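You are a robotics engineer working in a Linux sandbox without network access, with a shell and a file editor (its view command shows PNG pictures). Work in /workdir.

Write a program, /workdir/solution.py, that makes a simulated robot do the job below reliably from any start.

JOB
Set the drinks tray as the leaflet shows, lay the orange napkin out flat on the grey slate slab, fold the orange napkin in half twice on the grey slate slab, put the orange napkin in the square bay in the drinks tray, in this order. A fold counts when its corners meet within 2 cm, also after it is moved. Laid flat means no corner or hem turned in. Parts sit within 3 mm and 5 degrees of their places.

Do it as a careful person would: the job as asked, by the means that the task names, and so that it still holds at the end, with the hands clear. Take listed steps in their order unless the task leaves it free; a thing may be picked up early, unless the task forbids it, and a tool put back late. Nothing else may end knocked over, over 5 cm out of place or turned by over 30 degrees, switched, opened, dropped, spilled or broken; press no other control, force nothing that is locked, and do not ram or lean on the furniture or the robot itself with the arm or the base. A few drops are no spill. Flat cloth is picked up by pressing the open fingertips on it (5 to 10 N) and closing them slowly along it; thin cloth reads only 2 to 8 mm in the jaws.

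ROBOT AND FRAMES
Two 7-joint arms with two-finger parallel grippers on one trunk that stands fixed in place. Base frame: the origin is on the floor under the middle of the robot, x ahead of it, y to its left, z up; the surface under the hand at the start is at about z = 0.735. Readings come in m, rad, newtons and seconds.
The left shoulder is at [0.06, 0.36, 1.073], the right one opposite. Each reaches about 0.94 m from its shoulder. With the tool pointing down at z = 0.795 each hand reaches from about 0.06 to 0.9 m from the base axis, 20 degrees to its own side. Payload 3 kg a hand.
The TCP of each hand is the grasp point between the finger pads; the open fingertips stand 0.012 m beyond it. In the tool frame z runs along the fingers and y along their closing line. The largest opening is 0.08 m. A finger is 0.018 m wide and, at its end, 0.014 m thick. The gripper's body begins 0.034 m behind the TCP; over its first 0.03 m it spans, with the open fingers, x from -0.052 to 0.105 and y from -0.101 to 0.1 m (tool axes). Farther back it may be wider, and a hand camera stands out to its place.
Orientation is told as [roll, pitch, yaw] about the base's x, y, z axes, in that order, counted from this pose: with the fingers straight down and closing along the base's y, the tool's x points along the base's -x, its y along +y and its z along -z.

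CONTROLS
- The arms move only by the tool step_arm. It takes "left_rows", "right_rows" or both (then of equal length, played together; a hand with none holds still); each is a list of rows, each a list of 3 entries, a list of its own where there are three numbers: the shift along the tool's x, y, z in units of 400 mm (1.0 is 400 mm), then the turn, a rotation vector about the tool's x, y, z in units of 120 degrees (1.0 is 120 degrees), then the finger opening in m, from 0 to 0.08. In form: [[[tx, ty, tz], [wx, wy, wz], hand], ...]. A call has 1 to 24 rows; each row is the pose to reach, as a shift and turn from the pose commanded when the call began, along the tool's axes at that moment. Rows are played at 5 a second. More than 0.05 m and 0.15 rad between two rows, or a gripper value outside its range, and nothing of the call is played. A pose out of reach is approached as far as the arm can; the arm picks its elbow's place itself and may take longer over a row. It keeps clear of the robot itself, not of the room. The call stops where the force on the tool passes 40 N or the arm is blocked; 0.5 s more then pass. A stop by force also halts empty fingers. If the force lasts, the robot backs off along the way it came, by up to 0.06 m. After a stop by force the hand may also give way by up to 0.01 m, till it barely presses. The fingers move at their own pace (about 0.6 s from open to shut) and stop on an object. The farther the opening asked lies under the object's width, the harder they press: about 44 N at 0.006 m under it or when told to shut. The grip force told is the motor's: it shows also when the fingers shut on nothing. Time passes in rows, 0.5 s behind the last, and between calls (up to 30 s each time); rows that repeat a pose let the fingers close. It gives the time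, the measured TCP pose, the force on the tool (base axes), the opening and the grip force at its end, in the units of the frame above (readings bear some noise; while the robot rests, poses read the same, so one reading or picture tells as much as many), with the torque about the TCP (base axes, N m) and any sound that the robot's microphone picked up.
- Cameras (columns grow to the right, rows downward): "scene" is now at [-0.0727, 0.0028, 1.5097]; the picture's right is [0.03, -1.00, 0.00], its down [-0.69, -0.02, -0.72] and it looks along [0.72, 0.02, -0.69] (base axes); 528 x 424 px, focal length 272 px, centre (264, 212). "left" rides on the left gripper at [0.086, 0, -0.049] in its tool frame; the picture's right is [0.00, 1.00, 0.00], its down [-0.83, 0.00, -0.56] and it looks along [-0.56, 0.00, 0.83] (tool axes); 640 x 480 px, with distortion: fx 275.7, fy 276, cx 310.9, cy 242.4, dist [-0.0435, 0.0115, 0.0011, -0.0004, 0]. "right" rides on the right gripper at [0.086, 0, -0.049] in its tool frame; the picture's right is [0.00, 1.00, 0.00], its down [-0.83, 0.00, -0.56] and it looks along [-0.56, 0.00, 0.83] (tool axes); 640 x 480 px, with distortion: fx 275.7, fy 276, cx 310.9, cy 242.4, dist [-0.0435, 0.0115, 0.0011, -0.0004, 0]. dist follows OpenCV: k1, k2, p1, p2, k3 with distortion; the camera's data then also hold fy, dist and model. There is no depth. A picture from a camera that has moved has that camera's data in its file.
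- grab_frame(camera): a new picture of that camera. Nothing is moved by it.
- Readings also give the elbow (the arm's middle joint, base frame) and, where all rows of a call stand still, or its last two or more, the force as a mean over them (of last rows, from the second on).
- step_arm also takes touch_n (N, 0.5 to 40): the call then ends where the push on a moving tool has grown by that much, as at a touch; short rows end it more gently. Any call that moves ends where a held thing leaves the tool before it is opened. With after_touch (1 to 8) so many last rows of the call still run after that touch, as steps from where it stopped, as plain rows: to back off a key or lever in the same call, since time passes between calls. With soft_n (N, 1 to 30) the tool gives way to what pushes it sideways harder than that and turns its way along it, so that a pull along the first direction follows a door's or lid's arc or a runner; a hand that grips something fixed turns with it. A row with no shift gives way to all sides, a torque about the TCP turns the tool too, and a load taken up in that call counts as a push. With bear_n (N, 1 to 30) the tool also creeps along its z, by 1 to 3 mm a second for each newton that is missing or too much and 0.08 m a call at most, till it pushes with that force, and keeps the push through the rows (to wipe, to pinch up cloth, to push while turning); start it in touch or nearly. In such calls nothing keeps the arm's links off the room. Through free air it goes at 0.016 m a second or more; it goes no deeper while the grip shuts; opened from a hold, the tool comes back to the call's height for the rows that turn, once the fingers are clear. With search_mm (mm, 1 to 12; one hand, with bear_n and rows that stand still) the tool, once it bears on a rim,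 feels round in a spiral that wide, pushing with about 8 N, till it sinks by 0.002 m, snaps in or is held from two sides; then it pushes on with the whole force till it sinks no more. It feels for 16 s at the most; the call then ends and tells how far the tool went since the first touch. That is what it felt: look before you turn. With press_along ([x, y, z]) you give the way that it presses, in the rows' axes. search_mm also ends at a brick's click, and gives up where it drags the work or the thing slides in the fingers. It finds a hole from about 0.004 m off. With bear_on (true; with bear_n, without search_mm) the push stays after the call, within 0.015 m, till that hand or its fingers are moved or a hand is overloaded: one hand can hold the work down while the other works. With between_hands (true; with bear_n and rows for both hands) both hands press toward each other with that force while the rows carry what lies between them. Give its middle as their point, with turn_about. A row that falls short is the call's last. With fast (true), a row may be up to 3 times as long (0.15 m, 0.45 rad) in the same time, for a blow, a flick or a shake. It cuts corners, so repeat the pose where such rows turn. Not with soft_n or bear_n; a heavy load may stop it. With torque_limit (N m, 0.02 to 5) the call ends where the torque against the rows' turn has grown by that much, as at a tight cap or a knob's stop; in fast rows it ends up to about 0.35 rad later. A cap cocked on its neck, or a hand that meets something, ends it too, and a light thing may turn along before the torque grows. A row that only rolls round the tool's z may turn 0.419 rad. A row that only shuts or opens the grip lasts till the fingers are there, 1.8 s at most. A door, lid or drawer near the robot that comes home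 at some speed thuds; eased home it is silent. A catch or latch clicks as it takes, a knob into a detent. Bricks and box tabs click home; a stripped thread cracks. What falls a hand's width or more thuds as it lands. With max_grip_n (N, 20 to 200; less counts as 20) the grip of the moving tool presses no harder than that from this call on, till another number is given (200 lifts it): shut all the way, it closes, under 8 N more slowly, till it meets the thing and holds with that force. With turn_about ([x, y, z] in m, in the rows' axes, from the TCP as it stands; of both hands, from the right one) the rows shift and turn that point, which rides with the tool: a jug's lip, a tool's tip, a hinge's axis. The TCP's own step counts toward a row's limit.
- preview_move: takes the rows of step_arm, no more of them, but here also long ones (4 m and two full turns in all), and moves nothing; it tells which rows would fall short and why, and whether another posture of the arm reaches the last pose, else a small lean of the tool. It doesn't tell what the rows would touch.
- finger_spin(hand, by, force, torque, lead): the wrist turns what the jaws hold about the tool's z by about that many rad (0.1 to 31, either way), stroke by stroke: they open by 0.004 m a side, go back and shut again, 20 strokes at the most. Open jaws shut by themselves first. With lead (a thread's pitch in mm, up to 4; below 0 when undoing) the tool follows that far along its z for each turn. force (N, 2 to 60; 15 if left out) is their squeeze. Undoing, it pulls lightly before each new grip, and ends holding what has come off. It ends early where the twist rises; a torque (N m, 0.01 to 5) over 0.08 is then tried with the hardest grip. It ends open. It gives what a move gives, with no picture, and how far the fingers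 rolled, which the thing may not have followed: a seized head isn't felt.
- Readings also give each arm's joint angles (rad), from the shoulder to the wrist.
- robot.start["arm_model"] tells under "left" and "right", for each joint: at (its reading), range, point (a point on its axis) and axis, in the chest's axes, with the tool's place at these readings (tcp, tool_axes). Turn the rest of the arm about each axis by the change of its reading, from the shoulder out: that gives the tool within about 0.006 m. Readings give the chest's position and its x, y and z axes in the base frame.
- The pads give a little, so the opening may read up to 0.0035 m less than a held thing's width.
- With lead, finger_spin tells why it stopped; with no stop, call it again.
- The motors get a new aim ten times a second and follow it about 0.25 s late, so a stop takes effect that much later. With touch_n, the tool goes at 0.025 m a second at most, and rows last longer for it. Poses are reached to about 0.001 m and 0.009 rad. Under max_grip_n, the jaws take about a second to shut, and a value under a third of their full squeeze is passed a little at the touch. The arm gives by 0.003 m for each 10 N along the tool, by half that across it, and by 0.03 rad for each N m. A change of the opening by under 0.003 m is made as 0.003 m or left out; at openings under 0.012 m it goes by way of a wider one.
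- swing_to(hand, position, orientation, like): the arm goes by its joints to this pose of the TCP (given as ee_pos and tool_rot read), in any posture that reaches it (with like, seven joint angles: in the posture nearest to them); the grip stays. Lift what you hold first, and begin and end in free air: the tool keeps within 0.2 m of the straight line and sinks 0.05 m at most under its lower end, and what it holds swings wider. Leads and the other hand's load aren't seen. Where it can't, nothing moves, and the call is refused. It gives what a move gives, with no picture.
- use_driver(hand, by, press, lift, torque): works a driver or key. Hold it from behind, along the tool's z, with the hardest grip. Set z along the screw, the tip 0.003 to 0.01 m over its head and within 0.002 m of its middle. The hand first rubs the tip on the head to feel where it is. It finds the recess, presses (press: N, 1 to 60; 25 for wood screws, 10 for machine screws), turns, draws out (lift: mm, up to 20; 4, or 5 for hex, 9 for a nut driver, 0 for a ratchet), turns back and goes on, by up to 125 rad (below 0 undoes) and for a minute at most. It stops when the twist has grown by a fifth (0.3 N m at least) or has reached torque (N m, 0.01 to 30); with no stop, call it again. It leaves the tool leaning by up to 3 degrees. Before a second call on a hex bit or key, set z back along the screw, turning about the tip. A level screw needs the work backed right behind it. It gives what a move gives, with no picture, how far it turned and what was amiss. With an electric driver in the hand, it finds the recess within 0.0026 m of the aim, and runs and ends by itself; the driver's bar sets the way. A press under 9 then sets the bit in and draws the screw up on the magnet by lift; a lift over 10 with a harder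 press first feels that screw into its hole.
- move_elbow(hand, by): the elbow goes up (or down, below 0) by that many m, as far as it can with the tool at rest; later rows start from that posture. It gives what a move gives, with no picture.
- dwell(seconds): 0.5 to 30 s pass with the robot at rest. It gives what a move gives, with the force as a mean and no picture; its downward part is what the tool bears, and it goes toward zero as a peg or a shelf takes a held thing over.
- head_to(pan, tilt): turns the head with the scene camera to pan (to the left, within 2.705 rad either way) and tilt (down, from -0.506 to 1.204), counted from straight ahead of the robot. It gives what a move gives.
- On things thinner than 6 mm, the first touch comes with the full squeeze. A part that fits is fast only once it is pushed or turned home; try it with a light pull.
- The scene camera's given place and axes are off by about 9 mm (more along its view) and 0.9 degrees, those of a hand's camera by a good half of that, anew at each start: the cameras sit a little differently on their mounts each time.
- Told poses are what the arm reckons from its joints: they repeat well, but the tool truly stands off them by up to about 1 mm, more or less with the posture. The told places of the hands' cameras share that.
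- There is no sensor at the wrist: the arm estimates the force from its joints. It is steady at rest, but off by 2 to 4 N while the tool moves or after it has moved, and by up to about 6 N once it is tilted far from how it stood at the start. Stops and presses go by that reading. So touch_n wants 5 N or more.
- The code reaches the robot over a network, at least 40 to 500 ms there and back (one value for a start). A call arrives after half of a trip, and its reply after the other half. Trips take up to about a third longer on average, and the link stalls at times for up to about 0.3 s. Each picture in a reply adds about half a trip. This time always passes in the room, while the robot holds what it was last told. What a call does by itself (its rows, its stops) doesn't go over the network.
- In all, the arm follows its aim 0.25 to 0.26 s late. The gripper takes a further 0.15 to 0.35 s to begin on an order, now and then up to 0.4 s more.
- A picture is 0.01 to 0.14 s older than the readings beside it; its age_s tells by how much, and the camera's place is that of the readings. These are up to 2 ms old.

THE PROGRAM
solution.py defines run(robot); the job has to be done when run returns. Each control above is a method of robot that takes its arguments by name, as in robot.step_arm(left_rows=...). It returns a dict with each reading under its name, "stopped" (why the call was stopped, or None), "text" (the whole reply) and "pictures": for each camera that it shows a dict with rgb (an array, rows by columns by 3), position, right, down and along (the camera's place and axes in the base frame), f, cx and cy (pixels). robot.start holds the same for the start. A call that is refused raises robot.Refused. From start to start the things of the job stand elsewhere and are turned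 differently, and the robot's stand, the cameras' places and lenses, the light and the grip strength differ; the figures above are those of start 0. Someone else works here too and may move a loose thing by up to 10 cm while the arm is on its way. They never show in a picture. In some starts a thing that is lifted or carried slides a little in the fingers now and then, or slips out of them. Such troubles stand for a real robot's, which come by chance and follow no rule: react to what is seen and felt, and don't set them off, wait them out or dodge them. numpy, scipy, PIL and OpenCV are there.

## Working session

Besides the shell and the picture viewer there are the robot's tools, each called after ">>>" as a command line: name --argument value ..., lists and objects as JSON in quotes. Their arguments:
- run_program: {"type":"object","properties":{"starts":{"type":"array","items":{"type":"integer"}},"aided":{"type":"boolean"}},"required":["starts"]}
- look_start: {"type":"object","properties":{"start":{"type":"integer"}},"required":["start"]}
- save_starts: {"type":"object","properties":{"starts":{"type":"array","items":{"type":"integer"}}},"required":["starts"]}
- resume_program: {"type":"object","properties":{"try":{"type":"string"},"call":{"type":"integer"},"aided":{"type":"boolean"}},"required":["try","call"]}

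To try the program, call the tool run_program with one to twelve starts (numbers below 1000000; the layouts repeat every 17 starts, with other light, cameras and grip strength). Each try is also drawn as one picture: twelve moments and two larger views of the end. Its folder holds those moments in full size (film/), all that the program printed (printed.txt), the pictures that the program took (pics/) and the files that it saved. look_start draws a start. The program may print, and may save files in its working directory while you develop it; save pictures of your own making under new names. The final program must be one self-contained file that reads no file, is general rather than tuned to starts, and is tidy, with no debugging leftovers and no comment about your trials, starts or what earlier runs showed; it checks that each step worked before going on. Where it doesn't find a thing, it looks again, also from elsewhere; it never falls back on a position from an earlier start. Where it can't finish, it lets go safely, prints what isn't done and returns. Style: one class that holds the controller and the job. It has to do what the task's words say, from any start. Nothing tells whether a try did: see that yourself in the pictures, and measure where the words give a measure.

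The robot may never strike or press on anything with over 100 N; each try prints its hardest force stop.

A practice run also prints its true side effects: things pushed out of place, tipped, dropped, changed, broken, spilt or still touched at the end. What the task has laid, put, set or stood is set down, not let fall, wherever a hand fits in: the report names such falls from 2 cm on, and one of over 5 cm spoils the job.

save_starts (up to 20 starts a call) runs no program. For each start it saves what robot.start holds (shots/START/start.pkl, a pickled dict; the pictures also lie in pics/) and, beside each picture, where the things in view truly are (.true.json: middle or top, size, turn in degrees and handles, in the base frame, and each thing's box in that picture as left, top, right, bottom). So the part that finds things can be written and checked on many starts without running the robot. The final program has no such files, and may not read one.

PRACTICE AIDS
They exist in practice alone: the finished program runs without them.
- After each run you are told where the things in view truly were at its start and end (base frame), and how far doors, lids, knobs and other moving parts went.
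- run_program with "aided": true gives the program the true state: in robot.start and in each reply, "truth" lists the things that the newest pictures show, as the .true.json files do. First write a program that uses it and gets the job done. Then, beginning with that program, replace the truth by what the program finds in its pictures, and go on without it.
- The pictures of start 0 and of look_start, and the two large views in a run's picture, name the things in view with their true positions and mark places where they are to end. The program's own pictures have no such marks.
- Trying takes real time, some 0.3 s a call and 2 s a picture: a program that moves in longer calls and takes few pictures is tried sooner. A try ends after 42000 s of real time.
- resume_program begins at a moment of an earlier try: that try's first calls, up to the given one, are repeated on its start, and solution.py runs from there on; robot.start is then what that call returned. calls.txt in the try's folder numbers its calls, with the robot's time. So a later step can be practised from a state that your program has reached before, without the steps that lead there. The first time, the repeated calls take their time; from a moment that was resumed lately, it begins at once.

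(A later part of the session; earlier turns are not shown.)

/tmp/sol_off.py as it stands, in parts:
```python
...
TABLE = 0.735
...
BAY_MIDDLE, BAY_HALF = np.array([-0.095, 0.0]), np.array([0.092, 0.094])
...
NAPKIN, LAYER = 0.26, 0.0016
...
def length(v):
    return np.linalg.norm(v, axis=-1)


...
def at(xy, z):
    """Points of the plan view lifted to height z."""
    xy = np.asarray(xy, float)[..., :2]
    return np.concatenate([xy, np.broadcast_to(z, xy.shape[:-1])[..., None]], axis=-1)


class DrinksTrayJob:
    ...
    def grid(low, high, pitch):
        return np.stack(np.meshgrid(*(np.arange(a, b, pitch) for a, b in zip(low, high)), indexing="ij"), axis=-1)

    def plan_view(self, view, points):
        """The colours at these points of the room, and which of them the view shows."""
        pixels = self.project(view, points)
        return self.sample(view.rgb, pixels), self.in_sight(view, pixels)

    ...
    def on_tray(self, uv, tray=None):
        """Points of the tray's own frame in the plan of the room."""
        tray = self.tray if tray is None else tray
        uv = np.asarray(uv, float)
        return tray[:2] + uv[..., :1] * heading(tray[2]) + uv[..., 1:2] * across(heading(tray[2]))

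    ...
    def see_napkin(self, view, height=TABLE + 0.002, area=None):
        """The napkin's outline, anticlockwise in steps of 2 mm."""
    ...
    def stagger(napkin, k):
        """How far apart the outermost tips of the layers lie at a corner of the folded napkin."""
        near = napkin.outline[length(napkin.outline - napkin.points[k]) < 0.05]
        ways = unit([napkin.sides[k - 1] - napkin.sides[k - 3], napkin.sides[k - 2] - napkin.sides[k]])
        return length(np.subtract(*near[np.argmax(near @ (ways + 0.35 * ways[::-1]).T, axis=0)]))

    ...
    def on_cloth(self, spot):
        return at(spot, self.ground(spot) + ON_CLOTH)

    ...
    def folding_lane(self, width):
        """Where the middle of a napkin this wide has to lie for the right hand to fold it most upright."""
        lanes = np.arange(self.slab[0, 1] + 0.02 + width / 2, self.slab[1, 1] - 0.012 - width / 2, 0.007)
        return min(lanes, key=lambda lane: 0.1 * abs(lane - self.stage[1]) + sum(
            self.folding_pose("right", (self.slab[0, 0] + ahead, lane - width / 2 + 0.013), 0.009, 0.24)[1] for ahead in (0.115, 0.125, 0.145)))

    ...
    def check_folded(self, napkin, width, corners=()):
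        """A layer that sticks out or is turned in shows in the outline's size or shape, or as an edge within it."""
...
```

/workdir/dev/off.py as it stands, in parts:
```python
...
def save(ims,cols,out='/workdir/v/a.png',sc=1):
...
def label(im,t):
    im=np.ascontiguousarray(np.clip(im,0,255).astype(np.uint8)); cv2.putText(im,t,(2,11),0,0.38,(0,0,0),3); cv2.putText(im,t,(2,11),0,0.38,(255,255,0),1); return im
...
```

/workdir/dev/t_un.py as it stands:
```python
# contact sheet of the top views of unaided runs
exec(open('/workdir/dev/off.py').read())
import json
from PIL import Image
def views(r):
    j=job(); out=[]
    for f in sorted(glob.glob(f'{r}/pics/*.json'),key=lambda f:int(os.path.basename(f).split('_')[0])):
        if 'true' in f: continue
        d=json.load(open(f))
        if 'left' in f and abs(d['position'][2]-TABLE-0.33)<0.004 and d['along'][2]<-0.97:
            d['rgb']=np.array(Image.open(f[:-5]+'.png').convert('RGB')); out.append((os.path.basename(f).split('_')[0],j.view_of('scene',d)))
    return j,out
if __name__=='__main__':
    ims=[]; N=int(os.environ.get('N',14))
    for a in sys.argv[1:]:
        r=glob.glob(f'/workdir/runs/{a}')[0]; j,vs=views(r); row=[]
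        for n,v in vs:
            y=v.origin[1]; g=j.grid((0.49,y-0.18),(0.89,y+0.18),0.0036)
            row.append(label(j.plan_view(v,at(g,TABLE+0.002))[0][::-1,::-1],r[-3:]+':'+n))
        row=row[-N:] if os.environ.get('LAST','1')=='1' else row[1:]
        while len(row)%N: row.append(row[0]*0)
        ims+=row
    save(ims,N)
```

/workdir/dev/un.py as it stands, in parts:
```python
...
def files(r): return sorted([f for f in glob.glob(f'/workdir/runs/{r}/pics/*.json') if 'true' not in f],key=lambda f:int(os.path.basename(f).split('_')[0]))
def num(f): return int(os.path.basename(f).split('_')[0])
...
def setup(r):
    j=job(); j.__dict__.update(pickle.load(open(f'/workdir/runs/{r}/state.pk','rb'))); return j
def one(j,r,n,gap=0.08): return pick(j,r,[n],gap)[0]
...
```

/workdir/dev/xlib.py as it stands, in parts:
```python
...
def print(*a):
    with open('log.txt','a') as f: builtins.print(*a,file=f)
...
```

View /workdir/v/a.png

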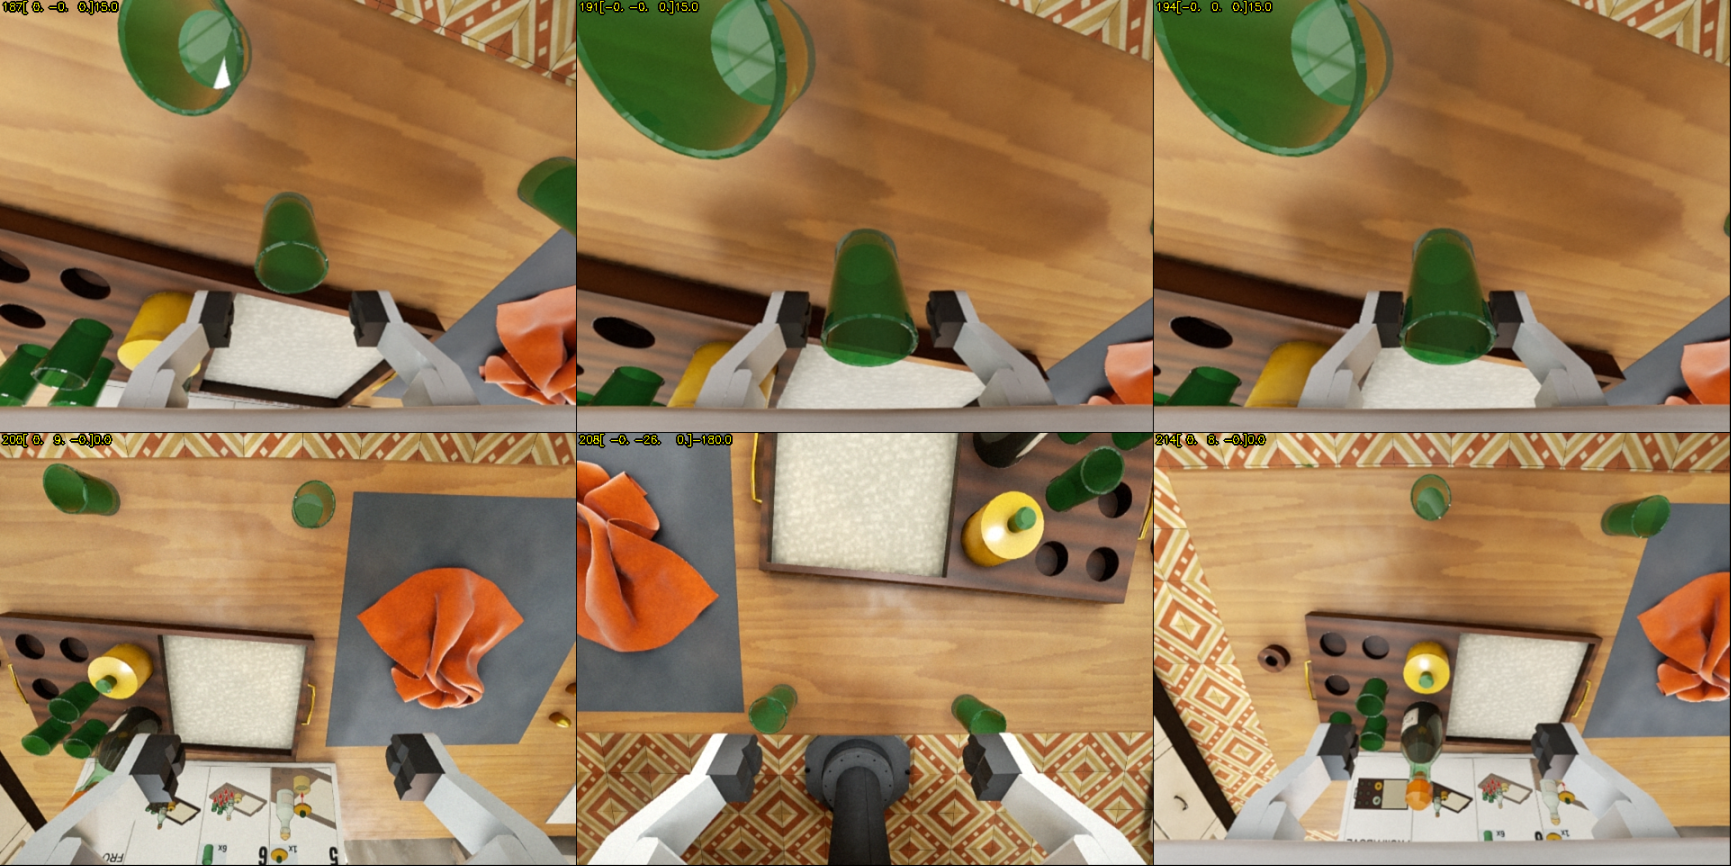

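```bash
cd /workdir && cat > /tmp/t.py <<'E'
exec(open('/workdir/dev/t_un.py').read().split("if __name__")[0])
r='/workdir/runs/067_start216'; j,vs=views(r); ims=[]
for n,v in vs[1:]:
    y=v.origin[1]; g=j.grid((0.49,y-0.18),(0.89,y+0.18),0.003)
    ims.append(label(j.plan_view(v,at(g,TABLE+0.002))[0][::-1,::-1],n))
print(len(ims)); save(ims,15)
E
python3 /tmp/t.py; cat runs/067_start216/printed.txt | head -3
```

```text
90
```

View /workdir/v/a.png

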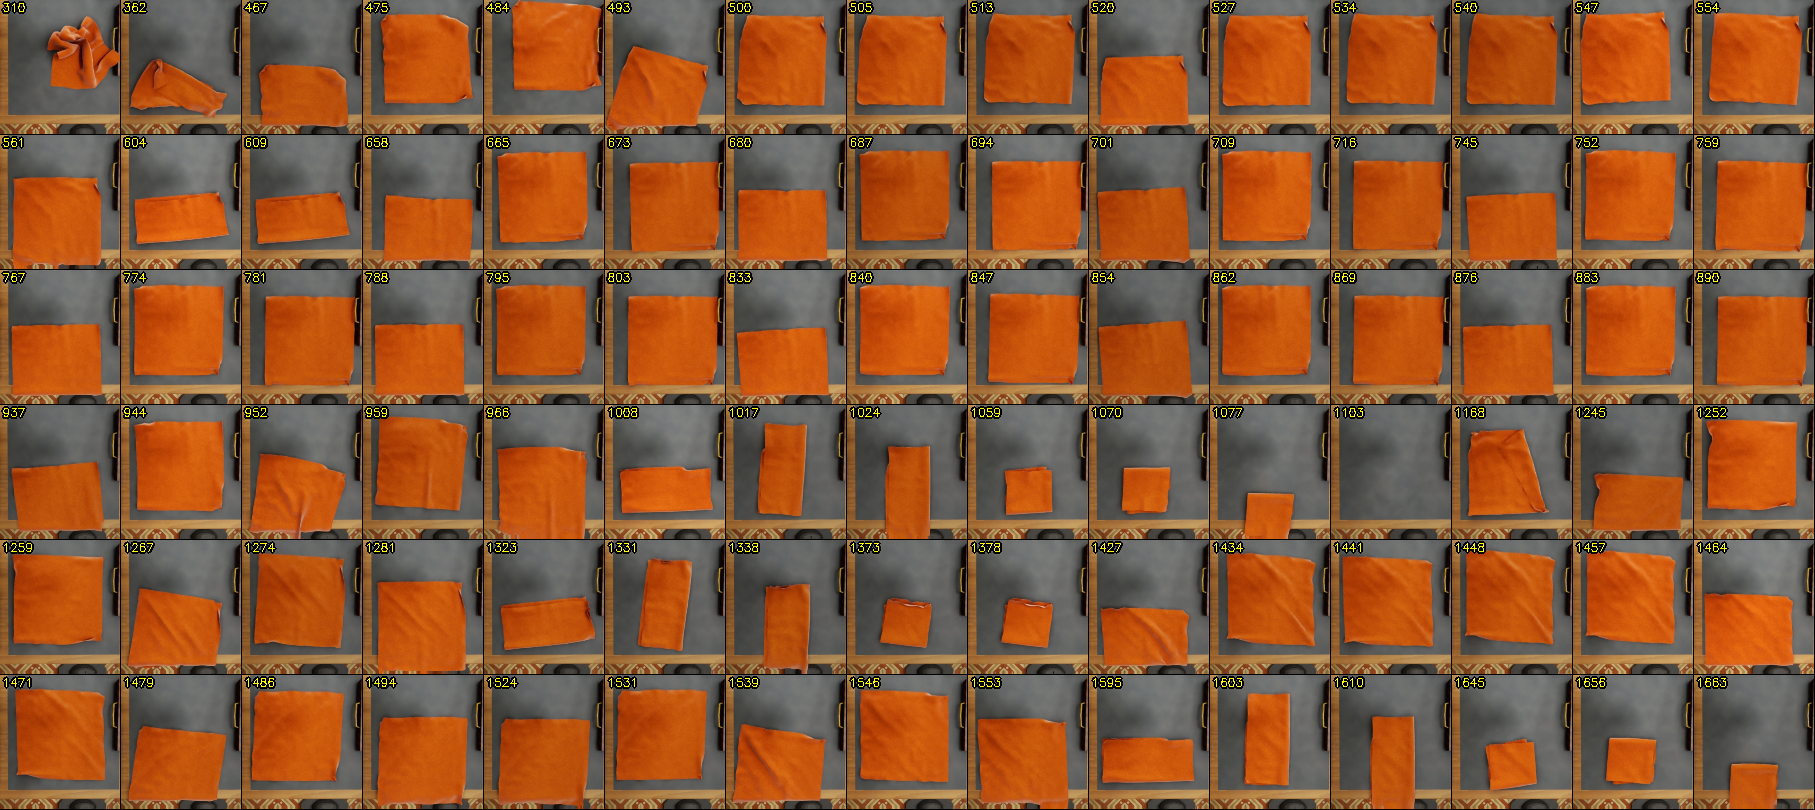

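```bash
cd /workdir && cp runs/063_start208/state.pk /tmp/state208.pk; python3 dev/t_flap0.py 067_start216 | cut -c1-50; cat > /tmp/t.py <<'E'
exec(open('/workdir/dev/t_flap1.py').read().split("if __name__")[0])
r='067_start216'; j=setup(r); j.note=lambda m:print('   ',m); ims=[]
F=files(r); last=[num(f) for f in F][-3:]; print(last,[num(f) for f in F if 1077<num(f)<1112])
bay=[num(f) for f in F if 1077<num(f)<1103][-1:]
for n in [665,673,687,694,709,752,1546,1595,1645,1656]+bay+last:
    v=one(j,r,n); h=TABLE+0.002
    if n in last+bay:
        m=j.on_tray(BAY_MIDDLE); h=j.on_cloth(m)[2]-0.008; nap=j.see_napkin(v,h,(np.maximum(m-0.15,(j.edge+0.004,-np.inf)),m+0.15))
    else: nap=j.see_napkin(v)
    print(n,round(nap.share,3),nap.whole.astype(int),(1e3*length(nap.sides)).round(),nap.smooth,[round(1e3*j.stagger(nap,k)) for k in range(4)],nap.points.min(0),nap.points.max(0))
    if nap.share<.6:
        try: j.check_folded(nap,NAPKIN if nap.share>.4 else NAPKIN/2)
        except Mishap as m: print(m)
    half=0.15 if nap.share>.4 else 0.09; g=j.grid(nap.centre-half,nap.centre+half,half/190)
    ims.append(label(j.plan_view(v,at(g,h))[0][::-1,::-1],str(n)))
print(j.slab,j.lanes,j.stage,j.folding_lane(NAPKIN))
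save(ims,5)
E
python3 /tmp/t.py
```

```text
067_start216 [('top', 310), ('top', 475), ('top', 
[1682, 1684, 1689] [1096, 1098, 1103]
665 1.032 [0 1 1 1] [264. 262. 254. 243.] True [4, 2, 29, 4] [0.5649 0.1022] [0.8348 0.3635]
673 1.023 [0 1 1 1] [261. 260. 257. 245.] True [4, 2, 6, 4] [0.5374 0.0695] [0.8033 0.3297]
687 1.035 [0 1 1 1] [263. 264. 254. 246.] True [4, 2, 6, 4] [0.5705 0.1027] [0.836  0.3662]
694 1.026 [0 1 1 1] [263. 261. 253. 249.] True [2, 2, 10, 8] [0.544 0.071] [0.807  0.3314]
709 1.035 [0 1 1 1] [263. 263. 254. 247.] True [4, 2, 4, 4] [0.571  0.1055] [0.8339 0.3681]
752 1.039 [0 1 1 1] [265. 266. 255. 246.] True [2, 2, 4, 4] [0.5674 0.0989] [0.8313 0.3655]
1546 1.03 [1 1 1 1] [254. 261. 257. 259.] True [4, 4, 4, 13] [0.5667 0.1021] [0.8358 0.3623]
1595 0.525 [1 1 1 1] [122. 265. 130. 269.] True [5, 4, 4, 6] [0.5632 0.0924] [0.693  0.3639]
    (array([-0.0078,  0.0052, -0.0001]), 0.0051, [])
1645 0.287 [1 0 1 1] [122. 142. 128. 137.] True [3, 28, 6, 8] [0.5434 0.153 ] [0.6839 0.3044]
    (array([-0.008 ,  0.0117, -0.002 ]), 0.0115, [])
1656 0.285 [0 1 1 1] [124. 139. 123. 139.] True [12, 2, 6, 30] [0.5654 0.1582] [0.6932 0.3057]
    (array([-0.0062,  0.0086, -0.0071]), 0.012, [])
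1098 0.166 [0 0 0 0] [ 74.  99. 100. 124.] False [4, 40, 48, 29] [ 0.6388 -0.1208] [0.7387 0.0011]
    (array([-0.0561, -0.031 , -0.0301]), 0.0254, [])
the napkin's corners do not meet
1682 0.278 [1 1 1 0] [130. 135. 121. 140.] True [4, 4, 4, 28] [ 0.682  -0.1141] [0.8162 0.0333]
    (array([ 0.0001,  0.0051, -0.0092]), 0.0134, [])
1684 0.278 [1 1 1 0] [130. 135. 121. 138.] True [4, 4, 4, 26] [ 0.6821 -0.1141] [0.8163 0.0326]
    (array([-0.    ,  0.0053, -0.009 ]), 0.0128, [])
1689 0.276 [1 1 1 0] [130. 135. 121. 138.] True [4, 4, 4, 23] [ 0.6819 -0.1176] [0.814  0.0267]
    (array([-0.0001,  0.0051, -0.0088]), 0.0128, [])
[[0.541  0.0493]
 [0.9    0.3793]] [0.0861 0.3793] [0.7205 0.2327] 0.23427840309692138
```

View /workdir/v/a.png

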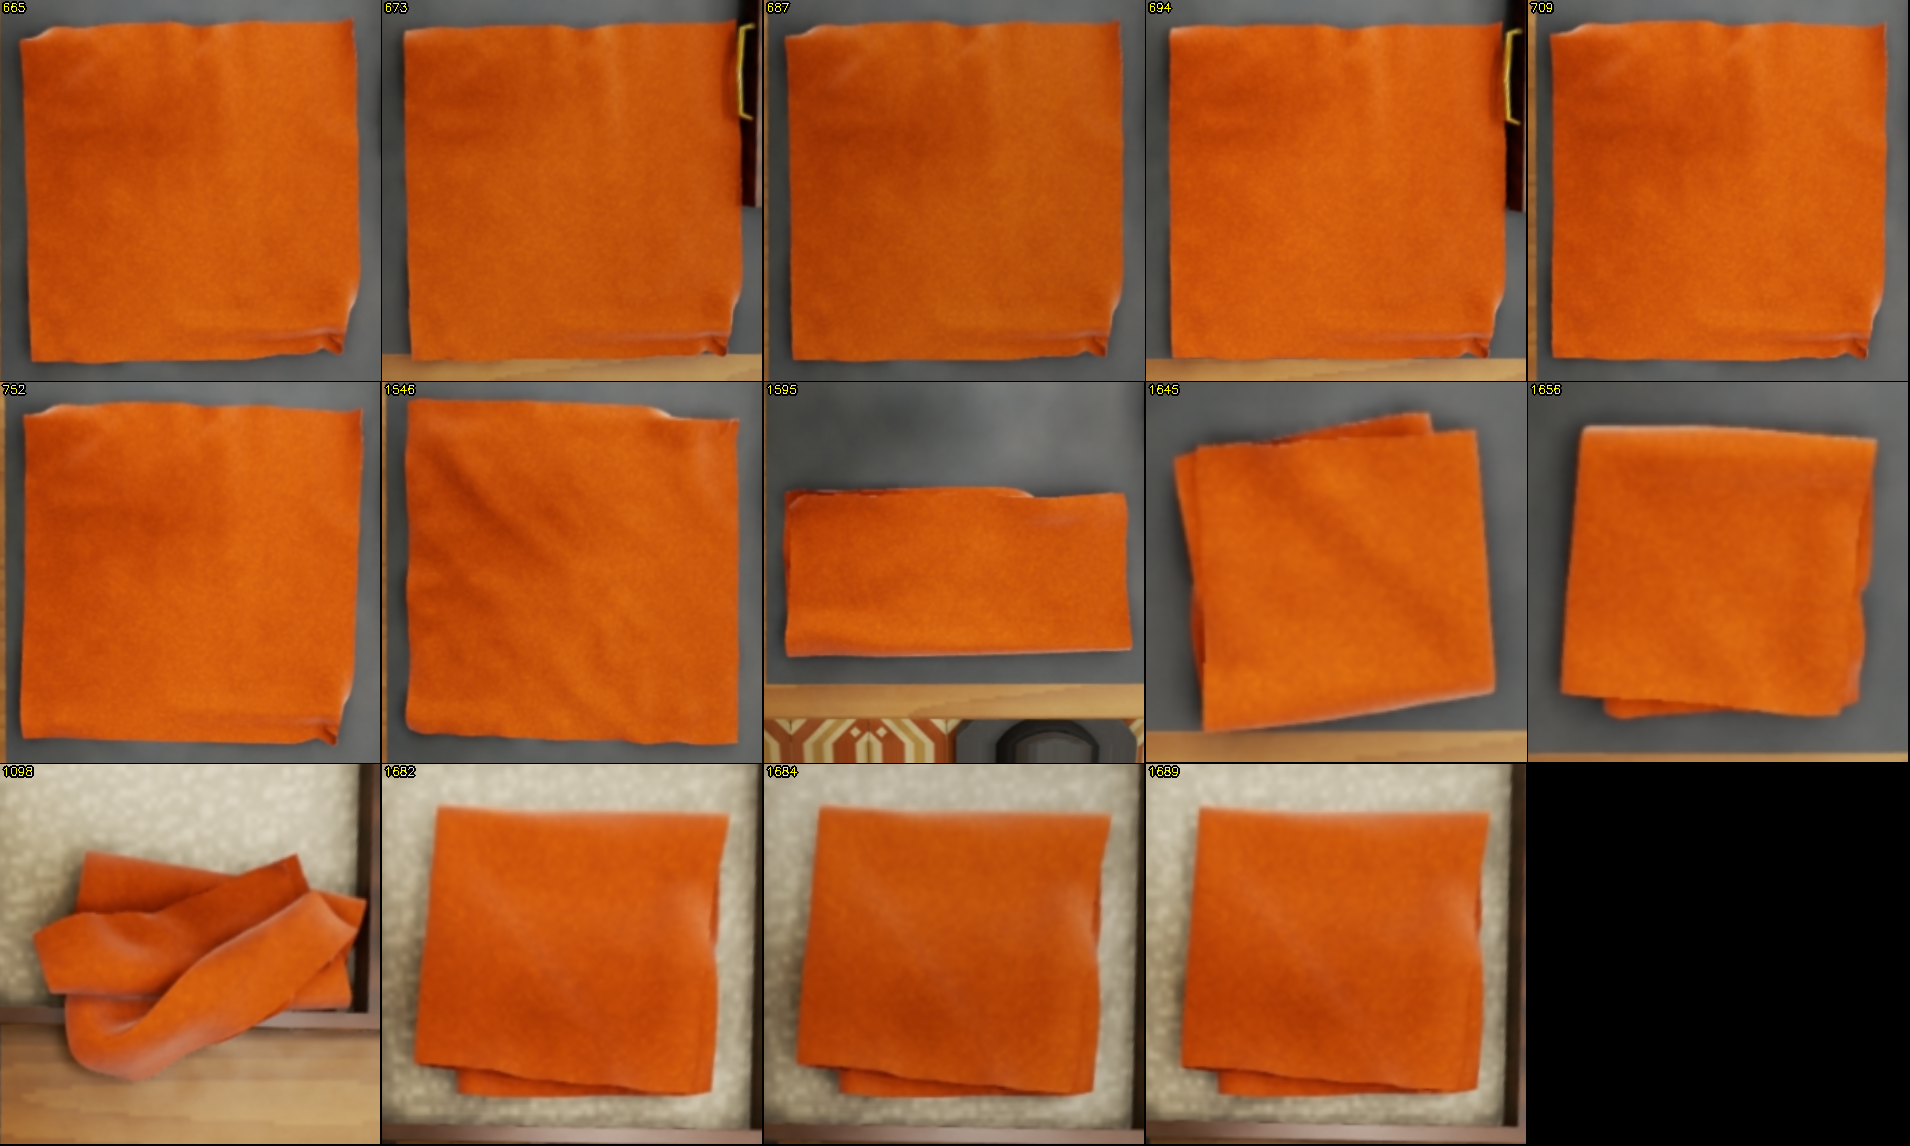

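```bash
cd /workdir && cat > /tmp/t.py <<'E'
exec(open('/workdir/dev/un.py').read())
r='067_start216'; j=setup(r); ims=[]
ns=[num(f) for f in files(r) if 1560<num(f)<1645]; print(ns)
for n in ns:
    v=one(j,r,n,0.003)
    if abs(v.origin[2]-TABLE-0.33)<0.01:
        nap=j.see_napkin(v); g=j.grid(nap.centre-(0.15,0.2),nap.centre+(0.15,0.2),0.4/640); im=j.plan_view(v,at(g,TABLE+0.003))[0][::-1,::-1]
    else: im=v.raw
    ims.append(label(im,str(n)))
save(ims,4,sc=0.75)
E
python3 /tmp/t.py; cat dev/gaps.py | head -30
```

```text
[1576, 1577, 1595, 1603, 1610, 1628, 1629]
import numpy as np
E={166:[[0.733,-0.261,0.751],[0.728,-0.269,0.746],[0.728,-0.265,0.747],[0.724,-0.257,0.751]],
167:[[0.723,-0.044,0.752],[0.715,-0.048,0.747],[0.715,-0.043,0.75],[0.716,-0.043,0.751]],
168:[[0.704,-0.067,0.75],[0.701,-0.072,0.744],[0.696,-0.063,0.744],[0.699,-0.066,0.747]],
169:[[0.712,-0.038,0.75],[0.717,-0.04,0.745],[0.717,-0.039,0.744],[0.717,-0.038,0.752]],
170:[[0.684,-0.163,0.752],[0.677,-0.166,0.744],[0.676,-0.16,0.744],[0.68,-0.162,0.751]],
171:[[0.705,-0.028,0.744],[0.706,-0.03,0.744],[0.712,-0.028,0.753],[0.708,-0.026,0.748]],
172:[[0.686,-0.278,0.744],[0.691,-0.268,0.756],[0.686,-0.269,0.745],[0.687,-0.275,0.745]],
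173:[[0.719,-0.01,0.748],[0.72,-0.016,0.744],[0.725,-0.016,0.748],[0.719,-0.016,0.749]],
174:[[0.709,-0.042,0.75],[0.715,-0.055,0.744],[0.715,-0.048,0.753],[0.716,-0.05,0.751]],
175:[[0.724,-0.154,0.749],[0.741,-0.159,0.754],[0.722,-0.157,0.744],[0.73,-0.16,0.744]],
176:[[0.695,-0.124,0.745],[0.699,-0.129,0.744],[0.696,-0.121,0.75],[0.694,-0.122,0.745]],
177:[[0.733,-0.03,0.752],[0.722,-0.024,0.747],[0.72,-0.019,0.749],[0.723,-0.024,0.748]]}
for k,C in E.items():
    C=np.array(C); D=np.linalg.norm(C[:,None]-C[None],axis=-1); print(k,np.round(D.max()*1e3,1),np.round(np.linalg.norm((C[:,None]-C[None])[...,:2],axis=-1).max()*1e3,1))
```

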